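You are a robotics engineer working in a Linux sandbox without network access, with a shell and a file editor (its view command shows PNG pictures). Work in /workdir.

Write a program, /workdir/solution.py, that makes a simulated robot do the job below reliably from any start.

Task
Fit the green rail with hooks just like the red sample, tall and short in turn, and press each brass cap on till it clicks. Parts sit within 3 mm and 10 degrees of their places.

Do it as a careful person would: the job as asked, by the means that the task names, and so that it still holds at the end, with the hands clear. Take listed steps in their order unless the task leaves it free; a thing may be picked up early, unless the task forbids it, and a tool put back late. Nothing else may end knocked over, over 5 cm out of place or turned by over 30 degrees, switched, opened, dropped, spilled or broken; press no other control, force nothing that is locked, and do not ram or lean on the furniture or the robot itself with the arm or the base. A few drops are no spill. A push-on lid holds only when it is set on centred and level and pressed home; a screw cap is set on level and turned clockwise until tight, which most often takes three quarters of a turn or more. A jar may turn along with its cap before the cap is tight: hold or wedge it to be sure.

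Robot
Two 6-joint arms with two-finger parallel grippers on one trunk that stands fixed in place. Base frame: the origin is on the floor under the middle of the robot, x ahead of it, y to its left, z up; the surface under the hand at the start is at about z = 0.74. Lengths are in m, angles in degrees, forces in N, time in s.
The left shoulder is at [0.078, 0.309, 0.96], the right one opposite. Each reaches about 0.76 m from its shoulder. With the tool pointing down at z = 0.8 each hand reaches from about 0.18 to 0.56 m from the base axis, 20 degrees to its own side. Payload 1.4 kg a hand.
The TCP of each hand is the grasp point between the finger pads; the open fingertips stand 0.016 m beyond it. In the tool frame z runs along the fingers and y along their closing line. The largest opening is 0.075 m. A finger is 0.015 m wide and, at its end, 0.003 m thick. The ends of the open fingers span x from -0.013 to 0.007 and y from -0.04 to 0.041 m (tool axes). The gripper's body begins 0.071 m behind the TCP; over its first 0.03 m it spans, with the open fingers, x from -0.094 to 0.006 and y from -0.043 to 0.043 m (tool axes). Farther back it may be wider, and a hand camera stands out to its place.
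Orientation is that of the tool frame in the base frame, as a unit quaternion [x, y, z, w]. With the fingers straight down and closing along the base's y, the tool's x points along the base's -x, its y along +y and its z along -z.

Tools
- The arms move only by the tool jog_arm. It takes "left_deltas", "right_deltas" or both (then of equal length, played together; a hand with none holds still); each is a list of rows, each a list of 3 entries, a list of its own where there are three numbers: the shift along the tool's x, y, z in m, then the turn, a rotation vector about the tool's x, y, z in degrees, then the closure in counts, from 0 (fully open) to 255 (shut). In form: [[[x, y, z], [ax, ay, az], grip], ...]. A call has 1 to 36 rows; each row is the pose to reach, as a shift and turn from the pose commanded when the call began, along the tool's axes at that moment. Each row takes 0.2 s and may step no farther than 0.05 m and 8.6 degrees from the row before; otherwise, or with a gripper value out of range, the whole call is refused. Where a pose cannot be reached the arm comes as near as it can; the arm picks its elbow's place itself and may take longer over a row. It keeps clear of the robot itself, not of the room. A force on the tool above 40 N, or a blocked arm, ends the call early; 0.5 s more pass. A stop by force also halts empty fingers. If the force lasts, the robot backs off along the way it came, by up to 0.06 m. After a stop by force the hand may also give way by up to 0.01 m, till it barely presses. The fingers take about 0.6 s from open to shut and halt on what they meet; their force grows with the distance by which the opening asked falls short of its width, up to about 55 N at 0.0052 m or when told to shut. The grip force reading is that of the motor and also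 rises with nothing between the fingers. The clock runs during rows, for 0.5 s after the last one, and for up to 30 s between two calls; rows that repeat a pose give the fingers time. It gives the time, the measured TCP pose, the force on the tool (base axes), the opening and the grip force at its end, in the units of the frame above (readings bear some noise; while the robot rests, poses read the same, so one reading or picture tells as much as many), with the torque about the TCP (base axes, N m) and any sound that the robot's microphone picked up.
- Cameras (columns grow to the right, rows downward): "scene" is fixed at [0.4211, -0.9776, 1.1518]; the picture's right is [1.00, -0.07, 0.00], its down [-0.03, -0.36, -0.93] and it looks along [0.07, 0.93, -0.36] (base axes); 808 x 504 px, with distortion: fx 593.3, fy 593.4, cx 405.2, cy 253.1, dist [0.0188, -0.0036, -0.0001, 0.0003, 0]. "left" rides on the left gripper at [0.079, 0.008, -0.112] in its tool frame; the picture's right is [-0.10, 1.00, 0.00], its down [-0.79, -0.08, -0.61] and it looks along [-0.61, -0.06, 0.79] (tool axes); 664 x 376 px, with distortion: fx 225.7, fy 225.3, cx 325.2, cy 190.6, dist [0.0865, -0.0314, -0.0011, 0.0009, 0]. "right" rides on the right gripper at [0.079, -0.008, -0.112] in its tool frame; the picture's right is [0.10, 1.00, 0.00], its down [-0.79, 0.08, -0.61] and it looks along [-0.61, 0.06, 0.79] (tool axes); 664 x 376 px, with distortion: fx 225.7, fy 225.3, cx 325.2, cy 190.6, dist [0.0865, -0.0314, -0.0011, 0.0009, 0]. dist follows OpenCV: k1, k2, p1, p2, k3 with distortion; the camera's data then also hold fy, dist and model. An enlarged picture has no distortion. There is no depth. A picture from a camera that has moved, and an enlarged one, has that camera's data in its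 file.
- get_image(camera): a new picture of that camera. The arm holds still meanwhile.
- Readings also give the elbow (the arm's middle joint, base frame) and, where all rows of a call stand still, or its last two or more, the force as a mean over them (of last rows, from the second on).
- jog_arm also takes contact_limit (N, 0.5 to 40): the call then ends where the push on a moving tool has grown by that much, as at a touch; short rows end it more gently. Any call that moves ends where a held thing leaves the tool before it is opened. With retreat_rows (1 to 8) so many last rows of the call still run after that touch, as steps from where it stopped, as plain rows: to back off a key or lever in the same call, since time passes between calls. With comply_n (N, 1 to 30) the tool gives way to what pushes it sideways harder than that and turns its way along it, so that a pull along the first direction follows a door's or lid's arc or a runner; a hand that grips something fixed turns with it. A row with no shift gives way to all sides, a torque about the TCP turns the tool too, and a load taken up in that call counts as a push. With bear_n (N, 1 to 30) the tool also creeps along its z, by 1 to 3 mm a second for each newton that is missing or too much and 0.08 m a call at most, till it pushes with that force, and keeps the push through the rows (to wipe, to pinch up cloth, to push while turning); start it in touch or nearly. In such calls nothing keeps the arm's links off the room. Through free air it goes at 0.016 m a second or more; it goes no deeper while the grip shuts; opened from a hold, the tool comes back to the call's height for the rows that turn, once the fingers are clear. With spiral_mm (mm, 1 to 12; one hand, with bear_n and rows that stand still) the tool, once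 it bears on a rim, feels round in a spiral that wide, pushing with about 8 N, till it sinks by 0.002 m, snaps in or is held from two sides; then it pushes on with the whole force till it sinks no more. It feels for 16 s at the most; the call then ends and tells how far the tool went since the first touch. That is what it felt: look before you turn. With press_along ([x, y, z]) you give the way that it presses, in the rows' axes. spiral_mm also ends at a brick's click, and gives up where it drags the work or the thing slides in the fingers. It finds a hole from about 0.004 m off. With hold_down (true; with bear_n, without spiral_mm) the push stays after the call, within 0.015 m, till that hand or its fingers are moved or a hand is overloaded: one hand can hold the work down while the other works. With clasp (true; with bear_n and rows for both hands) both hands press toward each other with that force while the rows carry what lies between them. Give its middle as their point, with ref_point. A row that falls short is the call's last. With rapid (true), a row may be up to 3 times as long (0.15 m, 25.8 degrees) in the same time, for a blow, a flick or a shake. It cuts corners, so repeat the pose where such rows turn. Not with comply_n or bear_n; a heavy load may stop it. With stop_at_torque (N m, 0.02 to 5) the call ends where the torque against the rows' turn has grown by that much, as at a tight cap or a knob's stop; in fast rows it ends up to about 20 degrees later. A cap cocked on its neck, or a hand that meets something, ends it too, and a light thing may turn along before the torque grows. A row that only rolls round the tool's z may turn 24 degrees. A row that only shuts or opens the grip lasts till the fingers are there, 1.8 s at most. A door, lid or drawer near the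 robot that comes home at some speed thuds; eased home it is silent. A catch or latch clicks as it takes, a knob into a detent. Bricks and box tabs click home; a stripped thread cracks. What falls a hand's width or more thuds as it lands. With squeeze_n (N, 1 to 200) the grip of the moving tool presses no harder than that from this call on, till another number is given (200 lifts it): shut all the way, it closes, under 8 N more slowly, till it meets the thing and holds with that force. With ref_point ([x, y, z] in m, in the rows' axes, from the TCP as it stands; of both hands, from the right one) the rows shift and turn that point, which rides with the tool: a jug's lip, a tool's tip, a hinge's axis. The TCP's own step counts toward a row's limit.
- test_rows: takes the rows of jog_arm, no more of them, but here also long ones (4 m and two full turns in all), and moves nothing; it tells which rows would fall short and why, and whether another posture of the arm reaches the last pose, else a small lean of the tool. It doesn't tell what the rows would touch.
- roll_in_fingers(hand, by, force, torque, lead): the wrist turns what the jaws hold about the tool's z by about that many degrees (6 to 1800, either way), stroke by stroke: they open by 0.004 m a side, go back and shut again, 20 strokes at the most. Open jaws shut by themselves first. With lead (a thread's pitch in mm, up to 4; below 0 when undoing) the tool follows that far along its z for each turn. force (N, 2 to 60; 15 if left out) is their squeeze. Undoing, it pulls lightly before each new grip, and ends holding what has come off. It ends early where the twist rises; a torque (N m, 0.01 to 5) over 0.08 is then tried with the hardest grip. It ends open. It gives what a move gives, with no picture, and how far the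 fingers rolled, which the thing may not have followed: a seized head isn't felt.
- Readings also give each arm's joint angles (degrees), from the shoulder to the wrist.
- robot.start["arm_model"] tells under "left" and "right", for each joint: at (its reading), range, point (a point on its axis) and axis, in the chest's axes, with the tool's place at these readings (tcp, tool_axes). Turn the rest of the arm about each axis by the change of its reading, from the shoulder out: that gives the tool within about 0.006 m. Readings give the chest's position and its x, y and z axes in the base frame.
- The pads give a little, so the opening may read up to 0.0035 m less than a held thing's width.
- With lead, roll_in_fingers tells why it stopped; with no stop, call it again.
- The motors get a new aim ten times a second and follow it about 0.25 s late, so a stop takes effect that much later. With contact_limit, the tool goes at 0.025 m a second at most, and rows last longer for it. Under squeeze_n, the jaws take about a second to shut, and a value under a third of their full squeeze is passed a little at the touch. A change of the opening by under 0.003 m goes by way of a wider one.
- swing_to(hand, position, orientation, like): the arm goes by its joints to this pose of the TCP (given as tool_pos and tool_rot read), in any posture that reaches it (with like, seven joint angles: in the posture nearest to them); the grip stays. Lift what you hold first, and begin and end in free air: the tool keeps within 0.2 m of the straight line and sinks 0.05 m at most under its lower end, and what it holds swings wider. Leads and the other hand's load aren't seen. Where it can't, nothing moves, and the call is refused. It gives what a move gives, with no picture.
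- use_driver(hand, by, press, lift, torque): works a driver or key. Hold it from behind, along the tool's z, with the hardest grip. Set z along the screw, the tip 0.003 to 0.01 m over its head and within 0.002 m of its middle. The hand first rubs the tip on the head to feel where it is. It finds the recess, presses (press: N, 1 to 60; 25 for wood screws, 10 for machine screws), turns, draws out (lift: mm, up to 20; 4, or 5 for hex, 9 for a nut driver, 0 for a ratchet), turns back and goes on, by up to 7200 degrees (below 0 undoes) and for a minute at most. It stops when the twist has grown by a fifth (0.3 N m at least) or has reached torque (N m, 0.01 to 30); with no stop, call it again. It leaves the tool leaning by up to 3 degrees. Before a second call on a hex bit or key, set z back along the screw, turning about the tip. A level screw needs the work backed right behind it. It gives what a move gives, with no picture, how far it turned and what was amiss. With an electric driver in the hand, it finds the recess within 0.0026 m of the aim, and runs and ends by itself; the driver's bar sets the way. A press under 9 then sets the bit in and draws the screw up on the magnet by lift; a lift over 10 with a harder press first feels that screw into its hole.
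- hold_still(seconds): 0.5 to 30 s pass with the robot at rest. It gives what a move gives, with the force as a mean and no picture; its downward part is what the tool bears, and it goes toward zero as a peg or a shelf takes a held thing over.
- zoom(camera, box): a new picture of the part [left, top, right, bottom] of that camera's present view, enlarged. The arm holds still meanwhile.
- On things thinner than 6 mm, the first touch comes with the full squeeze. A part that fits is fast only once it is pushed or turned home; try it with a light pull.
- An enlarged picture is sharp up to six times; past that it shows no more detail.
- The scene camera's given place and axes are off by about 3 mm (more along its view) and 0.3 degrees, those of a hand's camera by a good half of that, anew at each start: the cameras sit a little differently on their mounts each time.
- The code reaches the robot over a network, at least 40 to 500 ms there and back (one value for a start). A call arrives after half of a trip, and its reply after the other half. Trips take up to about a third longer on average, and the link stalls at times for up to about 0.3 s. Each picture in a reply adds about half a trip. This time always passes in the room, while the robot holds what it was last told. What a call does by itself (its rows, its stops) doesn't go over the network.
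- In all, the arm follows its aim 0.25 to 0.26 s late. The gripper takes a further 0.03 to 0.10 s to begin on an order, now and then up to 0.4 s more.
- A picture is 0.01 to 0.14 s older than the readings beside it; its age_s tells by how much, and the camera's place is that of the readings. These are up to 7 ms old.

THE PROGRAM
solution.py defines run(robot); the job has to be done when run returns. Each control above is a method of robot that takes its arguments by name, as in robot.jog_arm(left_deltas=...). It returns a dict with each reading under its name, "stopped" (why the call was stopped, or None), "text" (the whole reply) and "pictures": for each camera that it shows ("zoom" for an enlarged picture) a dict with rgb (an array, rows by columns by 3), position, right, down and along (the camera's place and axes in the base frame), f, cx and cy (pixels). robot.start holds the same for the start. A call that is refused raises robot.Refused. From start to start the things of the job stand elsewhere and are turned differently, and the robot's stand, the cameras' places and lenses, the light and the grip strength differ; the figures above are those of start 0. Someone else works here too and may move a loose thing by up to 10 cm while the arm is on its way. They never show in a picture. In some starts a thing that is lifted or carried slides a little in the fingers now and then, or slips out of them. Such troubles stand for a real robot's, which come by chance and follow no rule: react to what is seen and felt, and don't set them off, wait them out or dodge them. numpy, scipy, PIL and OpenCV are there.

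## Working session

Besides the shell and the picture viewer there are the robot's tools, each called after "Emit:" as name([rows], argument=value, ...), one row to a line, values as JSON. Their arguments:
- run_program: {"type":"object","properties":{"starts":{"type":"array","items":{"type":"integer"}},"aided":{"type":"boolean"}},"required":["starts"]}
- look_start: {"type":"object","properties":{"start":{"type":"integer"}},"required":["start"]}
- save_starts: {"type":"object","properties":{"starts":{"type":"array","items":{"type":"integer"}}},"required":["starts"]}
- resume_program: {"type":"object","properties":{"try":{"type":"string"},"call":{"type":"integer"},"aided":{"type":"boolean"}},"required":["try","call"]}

Start 0 reads:
time_s: 0.0
left_tool_pos: [0.2778, 0.4372, 0.9862]
left_tool_rot: [-0.002, 1.0, 0.004, 0.0]
left_ft_force: [0.3, 0.4, 0.1]
left_wrist_torque: [-0.01, -0.02, 0.02]
left_opening: 0.0751
left_finger_force: 0.0
left_joint angles: [-27.4, 4.8, 0.0, 98.1, 76.8, 90.5, -27.2]
left_elbow: [0.0962, 0.3196, 1.2235]
right_tool_pos: [0.3237, -0.2262, 0.9883]
right_tool_rot: [-0.001, 1.0, 0.003, 0.001]
right_ft_force: [-0.2, -0.6, 0.0]
right_wrist_torque: [0.05, 0.0, 0.03]
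right_opening: 0.0752
right_finger_force: 0.1
right_joint angles: [13.4, 9.6, 0.0, 92.3, 78.0, 89.8, 13.3]
right_elbow: [0.1251, -0.2853, 1.2217]
chest position: [0.0, 0.0002, 0.9599]
chest axes: [[1.0, 0.0, 0.0], [0.0, 1.0, 0.0], [0.0, 0.0, 1.0]]
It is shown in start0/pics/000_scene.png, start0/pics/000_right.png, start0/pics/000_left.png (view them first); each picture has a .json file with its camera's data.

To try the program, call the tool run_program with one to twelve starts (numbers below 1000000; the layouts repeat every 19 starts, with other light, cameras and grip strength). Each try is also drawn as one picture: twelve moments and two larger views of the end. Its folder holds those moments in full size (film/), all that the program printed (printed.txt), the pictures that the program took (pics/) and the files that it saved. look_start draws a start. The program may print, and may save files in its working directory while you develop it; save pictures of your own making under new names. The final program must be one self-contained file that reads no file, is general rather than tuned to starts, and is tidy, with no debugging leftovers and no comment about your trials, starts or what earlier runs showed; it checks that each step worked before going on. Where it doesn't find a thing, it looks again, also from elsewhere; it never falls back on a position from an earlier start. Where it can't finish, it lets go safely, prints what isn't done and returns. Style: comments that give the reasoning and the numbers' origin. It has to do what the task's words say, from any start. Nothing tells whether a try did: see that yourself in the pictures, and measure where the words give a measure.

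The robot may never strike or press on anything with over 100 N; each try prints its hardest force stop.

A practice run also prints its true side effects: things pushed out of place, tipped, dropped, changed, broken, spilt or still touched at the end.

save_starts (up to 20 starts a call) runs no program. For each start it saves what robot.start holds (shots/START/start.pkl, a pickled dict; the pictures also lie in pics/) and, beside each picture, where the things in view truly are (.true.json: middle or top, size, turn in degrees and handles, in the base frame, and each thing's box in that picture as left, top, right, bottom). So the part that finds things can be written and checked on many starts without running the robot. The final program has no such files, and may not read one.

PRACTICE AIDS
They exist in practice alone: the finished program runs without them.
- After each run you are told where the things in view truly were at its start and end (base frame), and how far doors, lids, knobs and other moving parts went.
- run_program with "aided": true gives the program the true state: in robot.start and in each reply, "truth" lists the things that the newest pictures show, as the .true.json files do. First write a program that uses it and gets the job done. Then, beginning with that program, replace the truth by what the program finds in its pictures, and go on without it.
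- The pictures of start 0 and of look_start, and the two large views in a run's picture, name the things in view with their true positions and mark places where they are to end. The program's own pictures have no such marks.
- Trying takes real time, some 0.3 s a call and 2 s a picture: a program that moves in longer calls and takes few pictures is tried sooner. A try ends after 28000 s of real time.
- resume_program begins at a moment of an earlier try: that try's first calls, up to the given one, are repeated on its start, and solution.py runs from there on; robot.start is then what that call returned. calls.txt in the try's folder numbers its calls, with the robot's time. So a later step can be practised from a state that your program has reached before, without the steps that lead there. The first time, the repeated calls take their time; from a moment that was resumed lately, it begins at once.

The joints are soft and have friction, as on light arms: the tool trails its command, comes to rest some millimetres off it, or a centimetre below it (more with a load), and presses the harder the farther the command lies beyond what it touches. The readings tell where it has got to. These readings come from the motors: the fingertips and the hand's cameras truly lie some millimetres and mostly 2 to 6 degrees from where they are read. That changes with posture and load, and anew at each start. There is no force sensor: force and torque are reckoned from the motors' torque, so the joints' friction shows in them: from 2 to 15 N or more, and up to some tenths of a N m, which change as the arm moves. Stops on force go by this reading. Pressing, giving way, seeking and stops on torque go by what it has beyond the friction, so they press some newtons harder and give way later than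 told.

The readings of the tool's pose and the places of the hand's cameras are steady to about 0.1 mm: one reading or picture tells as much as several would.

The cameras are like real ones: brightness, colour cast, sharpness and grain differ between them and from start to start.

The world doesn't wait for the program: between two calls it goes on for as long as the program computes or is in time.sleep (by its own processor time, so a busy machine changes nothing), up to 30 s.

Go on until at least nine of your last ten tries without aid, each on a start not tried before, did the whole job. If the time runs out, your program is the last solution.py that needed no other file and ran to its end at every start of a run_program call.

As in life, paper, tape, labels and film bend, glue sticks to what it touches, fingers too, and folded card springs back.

```bash
cd /workdir; ls -laR . | head -50; cat start0/pics/*.json; nproc; python3 -V
```

```text
.:
total 16
drwxr-xr-x  4 agent agent 4096 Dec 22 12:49 .
drwxr-xr-x 22 root  root  4096 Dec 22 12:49 ..
drwxr-xr-x  2 agent agent 4096 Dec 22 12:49 pics
drwxr-xr-x  3 agent agent 4096 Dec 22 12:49 start0

./pics:
total 8
drwxr-xr-x 2 agent agent 4096 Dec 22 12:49 .
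drwxr-xr-x 4 agent agent 4096 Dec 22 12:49 ..

./start0:
total 12
drwxr-xr-x 3 agent agent 4096 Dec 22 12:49 .
drwxr-xr-x 4 agent agent 4096 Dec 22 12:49 ..
drwxr-xr-x 2 agent agent 4096 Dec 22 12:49 pics

./start0/pics:
total 1112
drwxr-xr-x 2 agent agent   4096 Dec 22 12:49 .
drwxr-xr-x 3 agent agent   4096 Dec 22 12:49 ..
-rw-r--r-- 1 agent agent    276 Jan  1  1970 000_left.json
-rw-r--r-- 1 agent agent 322425 Jan  1  1970 000_left.png
-rw-r--r-- 1 agent agent    271 Jan  1  1970 000_right.json
-rw-r--r-- 1 agent agent 305351 Jan  1  1970 000_right.png
-rw-r--r-- 1 agent agent    278 Jan  1  1970 000_scene.json
-rw-r--r-- 1 agent agent 484808 Jan  1  1970 000_scene.png
{"position": [0.1993, 0.4437, 1.0993], "right": [0.0957, 0.9954, 0.0107], "down": [0.7874, -0.0823, 0.611], "along": [0.609, -0.0501, -0.7916], "f": 225.7, "cx": 325.2, "cy": 190.6, "fy": 225.3, "dist": [0.0865, -0.0314, -0.0011, 0.0009, 0], "model": "radial", "age_s": 0.037}{"position": [0.2452, -0.2344, 1.1], "right": [-0.098, 0.9952, 0.0057], "down": [0.7865, 0.074, 0.6131], "along": [0.6097, 0.0645, -0.79], "f": 225.7, "cx": 325.2, "cy": 190.6, "fy": 225.3, "dist": [0.0865, -0.0314, -0.0011, 0.0009, 0], "model": "radial", "age_s": 0.026}{"position": [0.4211, -0.9776, 1.1518], "right": [0.9973, -0.0735, 0.0], "down": [-0.0265, -0.3592, -0.9329], "along": [0.0685, 0.9304, -0.3601], "f": 593.3, "cx": 405.2, "cy": 253.1, "fy": 593.4, "dist": [0.0188, -0.0036, -0.0001, 0.0003, 0], "model": "radial", "age_s": 0.085}2
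Python 3.13.15
```

View /workdir/start0/pics/000_scene.png

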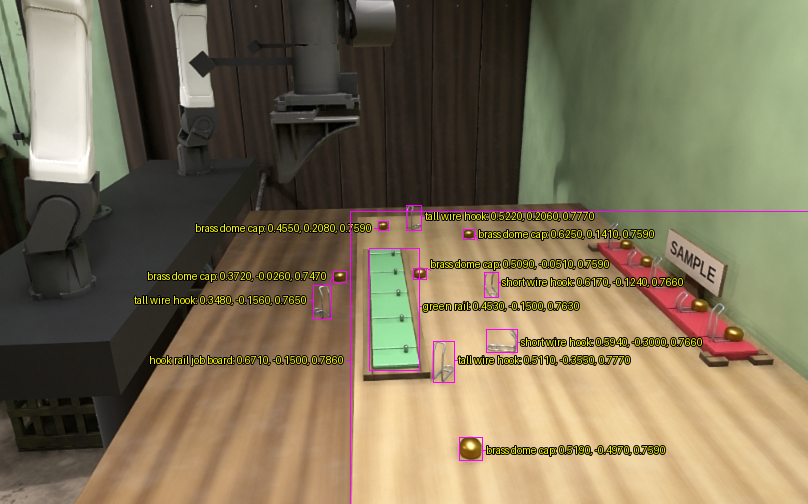

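View /workdir/start0/pics/000_right.png

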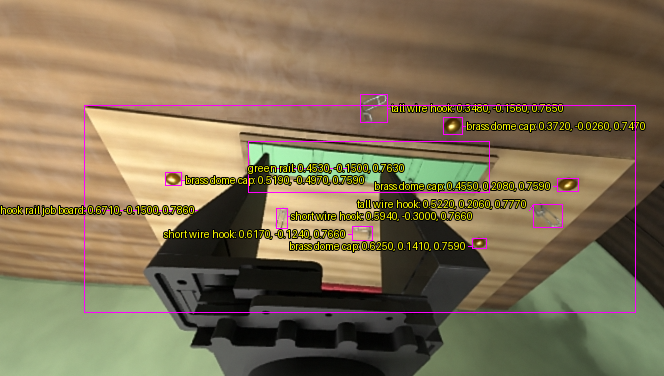

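View /workdir/start0/pics/000_left.png

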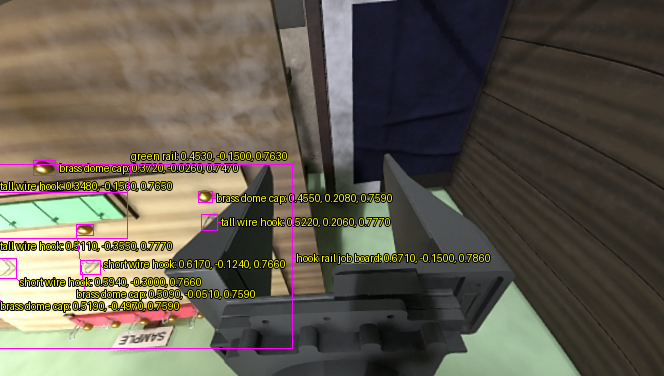

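Emit:
save_starts(starts=[0,1,2,3,4,5,6,7,8,9,10,11,12,13,14,15,16,17,18])

```text
shots/0: start.pkl, pics/000_scene.true.json, pics/000_right.true.json, pics/000_left.true.json
shots/1: start.pkl, pics/000_scene.true.json, pics/000_right.true.json, pics/000_left.true.json
shots/2: start.pkl, pics/000_scene.true.json, pics/000_right.true.json, pics/000_left.true.json
shots/3: start.pkl, pics/000_scene.true.json, pics/000_right.true.json, pics/000_left.true.json
shots/4: start.pkl, pics/000_scene.true.json, pics/000_right.true.json, pics/000_left.true.json
shots/5: start.pkl, pics/000_scene.true.json, pics/000_right.true.json, pics/000_left.true.json
shots/6: start.pkl, pics/000_scene.true.json, pics/000_right.true.json, pics/000_left.true.json
shots/7: start.pkl, pics/000_scene.true.json, pics/000_right.true.json, pics/000_left.true.json
shots/8: start.pkl, pics/000_scene.true.json, pics/000_right.true.json, pics/000_left.true.json
shots/9: start.pkl, pics/000_scene.true.json, pics/000_right.true.json, pics/000_left.true.json
shots/10: start.pkl, pics/000_scene.true.json, pics/000_right.true.json, pics/000_left.true.json
shots/11: start.pkl, pics/000_scene.true.json, pics/000_right.true.json, pics/000_left.true.json
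shots/12: start.pkl, pics/000_scene.true.json, pics/000_right.true.json, pics/000_left.true.json
shots/13: start.pkl, pics/000_scene.true.json, pics/000_right.true.json, pics/000_left.true.json
shots/14: start.pkl, pics/000_scene.true.json, pics/000_right.true.json, pics/000_left.true.json
shots/15: start.pkl, pics/000_scene.true.json, pics/000_right.true.json, pics/000_left.true.json
shots/16: start.pkl, pics/000_scene.true.json, pics/000_right.true.json, pics/000_left.true.json
shots/17: start.pkl, pics/000_scene.true.json, pics/000_right.true.json, pics/000_left.true.json
shots/18: start.pkl, pics/000_scene.true.json, pics/000_right.true.json, pics/000_left.true.json
```

```bash
cd /workdir; ls shots/0/pics; cat shots/0/pics/000_scene.true.json; python3 -c "
import pickle
d=pickle.load(open('shots/0/start.pkl','rb'))
for k,v in d.items():
    if k=='pictures':
        for c,p in v.items(): print(c,{a:(b if a!='rgb' else b.shape) for a,b in p.items()})
    else: print(k,':',v)
"; pip list 2>/dev/null
```

```text
000_left.json
000_left.png
000_left.true.json
000_right.json
000_right.png
000_right.true.json
000_scene.json
000_scene.png
000_scene.true.json
{"time_s": 0.0, "things": [{"name": "tall wire hook", "centre": [0.348, -0.156, 0.765], "size": [0.014, 0.039, 0.051], "yaw": 30.0, "tilt": 0, "foot_top_z": [0.74, 0.791], "box": [313, 285, 331, 319]}, {"name": "short wire hook", "centre": [0.594, -0.3, 0.766], "size": [0.014, 0.039, 0.029], "yaw": 76.0, "tilt": 0, "foot_top_z": [0.752, 0.781], "box": [486, 329, 517, 352]}, {"name": "tall wire hook", "centre": [0.511, -0.355, 0.777], "size": [0.014, 0.039, 0.051], "yaw": -32.0, "tilt": 0, "foot_top_z": [0.752, 0.803], "box": [433, 341, 454, 382]}, {"name": "short wire hook", "centre": [0.617, -0.124, 0.766], "size": [0.014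, 0.039, 0.029], "yaw": -176.0, "tilt": 0, "foot_top_z": [0.752, 0.781], "box": [484, 272, 498, 297]}, {"name": "tall wire hook", "centre": [0.522, 0.206, 0.777], "size": [0.014, 0.039, 0.051], "yaw": -43.0, "tilt": 0, "foot_top_z": [0.752, 0.803], "box": [406, 205, 421, 230]}, {"name": "brass dome cap", "centre": [0.372, -0.026, 0.747], "size": [0.022, 0.022, 0.014], "yaw": -95.0, "tilt": 0, "foot_top_z": [0.74, 0.754], "box": [333, 271, 346, 282]}, {"name": "brass dome cap", "centre": [0.455, 0.208, 0.759], "size": [0.022, 0.022, 0.014], "yaw": -177.0, "tilt": 0, "foot_top_z": [0.752, 0.766], "box": [378, 221, 388, 230]}, {"name": "brass dome cap", "centre": [0.625, 0.141, 0.759], "size": [0.022, 0.022, 0.014], "yaw": -8.0, "tilt": 0, "foot_top_z": [0.752, 0.766], "box": [463, 229, 474, 239]}, {"name": "brass dome cap", "centre": [0.509, -0.051, 0.759], "size": [0.022, 0.022, 0.014], "yaw": -120.0, "tilt": 0, "foot_top_z": [0.752, 0.766], "box": [413, 268, 426, 279]}, {"name": "brass dome cap", "centre": [0.519, -0.497, 0.759], "size": [0.022, 0.022, 0.014], "yaw": 110.0, "tilt": 0, "foot_top_z": [0.752, 0.766], "box": [459, 437, 482, 460]}, {"name": "green rail", "centre": [0.453, -0.15, 0.763], "size": [0.4, 0.056, 0.021], "yaw": -90.0, "tilt": 0, "foot_top_z": [0.752, 0.773], "box": [369, 248, 419, 370]}, {"name": "hook rail job board", "centre": [0.671, -0.15, 0.786], "size": [0.88, 0.54, 0.092], "yaw": -90.0, "tilt": 0, "foot_top_z": [0.74, 0.832], "box": [350, 211, 814, 510]}]}stopped : None
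text : time_s: 0.0
left_tool_pos: [0.2778, 0.4372, 0.9862]
left_tool_rot: [-0.002, 1.0, 0.004, 0.0]
left_ft_force: [0.3, 0.4, 0.1]
left_wrist_torque: [-0.01, -0.02, 0.02]
left_opening: 0.0751
left_finger_force: 0.0
left_joint angles: [-27.4, 4.8, 0.0, 98.1, 76.8, 90.5, -27.2]
left_elbow: [0.0962, 0.3196, 1.2235]
right_tool_pos: [0.3237, -0.2262, 0.9883]
right_tool_rot: [-0.001, 1.0, 0.003, 0.001]
right_ft_force: [-0.2, -0.6, 0.0]
right_wrist_torque: [0.05, 0.0, 0.03]
right_opening: 0.0752
right_finger_force: 0.1
right_joint angles: [13.4, 9.6, 0.0, 92.3, 78.0, 89.8, 13.3]
right_elbow: [0.1251, -0.2853, 1.2217]
chest position: [0.0, 0.0002, 0.9599]
chest axes: [[1.0, 0.0, 0.0], [0.0, 1.0, 0.0], [0.0, 0.0, 1.0]]
time_s : 0.0
left_tool_pos : [0.2778, 0.4372, 0.9862]
left_tool_rot : [-0.002, 1.0, 0.004, 0.0]
left_ft_force : [0.3, 0.4, 0.1]
left_wrist_torque : [-0.01, -0.02, 0.02]
left_opening : 0.0751
left_finger_force : 0.0
left_joint angles : [-27.4, 4.8, 0.0, 98.1, 76.8, 90.5, -27.2]
left_elbow : [0.0962, 0.3196, 1.2235]
right_tool_pos : [0.3237, -0.2262, 0.9883]
right_tool_rot : [-0.001, 1.0, 0.003, 0.001]
right_ft_force : [-0.2, -0.6, 0.0]
right_wrist_torque : [0.05, 0.0, 0.03]
right_opening : 0.0752
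right_finger_force : 0.1
right_joint angles : [13.4, 9.6, 0.0, 92.3, 78.0, 89.8, 13.3]
right_elbow : [0.1251, -0.2853, 1.2217]
chest position : [0.0, 0.0002, 0.9599]
chest axes : [[1.0, 0.0, 0.0], [0.0, 1.0, 0.0], [0.0, 0.0, 1.0]]
scene {'position': array([ 0.4211, -0.9776,  1.1518]), 'right': array([ 0.9973, -0.0735,  0.    ]), 'down': array([-0.0265, -0.3592, -0.9329]), 'along': array([ 0.0685,  0.9304, -0.3601]), 'f': 593.3, 'cx': 405.2, 'cy': 253.1, 'fy': 593.4, 'dist': array([ 0.0188, -0.0036, -0.0001,  0.0003,  0.    ]), 'model': 'radial', 'age_s': 0.085, 'rgb': (504, 808, 3)}
right {'position': array([ 0.2452, -0.2344,  1.1   ]), 'right': array([-0.098 ,  0.9952,  0.0057]), 'down': array([0.7865, 0.074 , 0.6131]), 'along': array([ 0.6097,  0.0645, -0.79  ]), 'f': 225.7, 'cx': 325.2, 'cy': 190.6, 'fy': 225.3, 'dist': array([ 0.0865, -0.0314, -0.0011,  0.0009,  0.    ]), 'model': 'radial', 'age_s': 0.026, 'rgb': (376, 664, 3)}
left {'position': array([0.1993, 0.4437, 1.0993]), 'right': array([0.0957, 0.9954, 0.0107]), 'down': array([ 0.7874, -0.0823,  0.611 ]), 'along': array([ 0.609 , -0.0501, -0.7916]), 'f': 225.7, 'cx': 325.2, 'cy': 190.6, 'fy': 225.3, 'dist': array([ 0.0865, -0.0314, -0.0011,  0.0009,  0.    ]), 'model': 'radial', 'age_s': 0.037, 'rgb': (376, 664, 3)}
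arm_model : {'left': {'at': [-27.4, 4.84, 0.0, 98.14, 76.76, 90.48, -27.24], 'range': [[-148.0, 173.0], [-88.0, 118.0], [0.0, 0.0], [2.0, 175.0], [-88.0, 88.0], [2.0, 178.0], [-118.0, 118.0]], 'point': [[0.06, 0.3, -0.0409], [0.0778, 0.3092, 0.0], [0.0778, 0.3092, 0.0], [0.0975, 0.3194, 0.2631], [0.3215, 0.4355, 0.2665], [0.3568, 0.4538, 0.1927], [0.3218, 0.436, 0.1572]], 'axis': [[0.0, 0.0, -1.0], [-0.4601, 0.8879, 0.0], [0.0, 0.0, 0.0], [-0.4601, 0.8879, 0.0], [-0.4601, 0.8879, 0.0], [0.8878, 0.4601, 0.0045], [-0.0002, -0.0095, 1.0]], 'slides': [False, False, False, False, False, False, False], 'tcp': [0.2778, 0.4371, 0.0262], 'tool_axes': [[-1.0, -0.0027, -0.0002], [-0.0027, 1.0, 0.0095], [0.0002, 0.0095, -1.0]]}, 'right': {'at': [13.4, 9.6, 0.0, 92.29, 78.0, 89.77, 13.3], 'range': [[-148.0, 173.0], [-88.0, 118.0], [0.0, 0.0], [2.0, 175.0], [-88.0, 88.0], [2.0, 178.0], [-118.0, 118.0]], 'point': [[0.06, -0.3, -0.0409], [0.0794, -0.2953, 0.0], [0.0794, -0.2953, 0.0], [0.1223, -0.2851, 0.2603], [0.3675, -0.2267, 0.2686], [0.4061, -0.2176, 0.1946], [0.3677, -0.2266, 0.1593]], 'axis': [[0.0, 0.0, 1.0], [-0.2317, 0.9728, 0.0], [0.0, 0.0, 0.0], [-0.2317, 0.9728, 0.0], [-0.2317, 0.9728, 0.0], [-0.9728, -0.2317, -0.0019], [0.0009, 0.0044, -1.0]], 'slides': [False, False, False, False, False, False, False], 'tcp': [0.3238, -0.2261, 0.0282], 'tool_axes': [[-1.0, -0.0016, -0.0009], [-0.0016, 1.0, 0.0044], [0.0009, 0.0044, -1.0]]}}
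```

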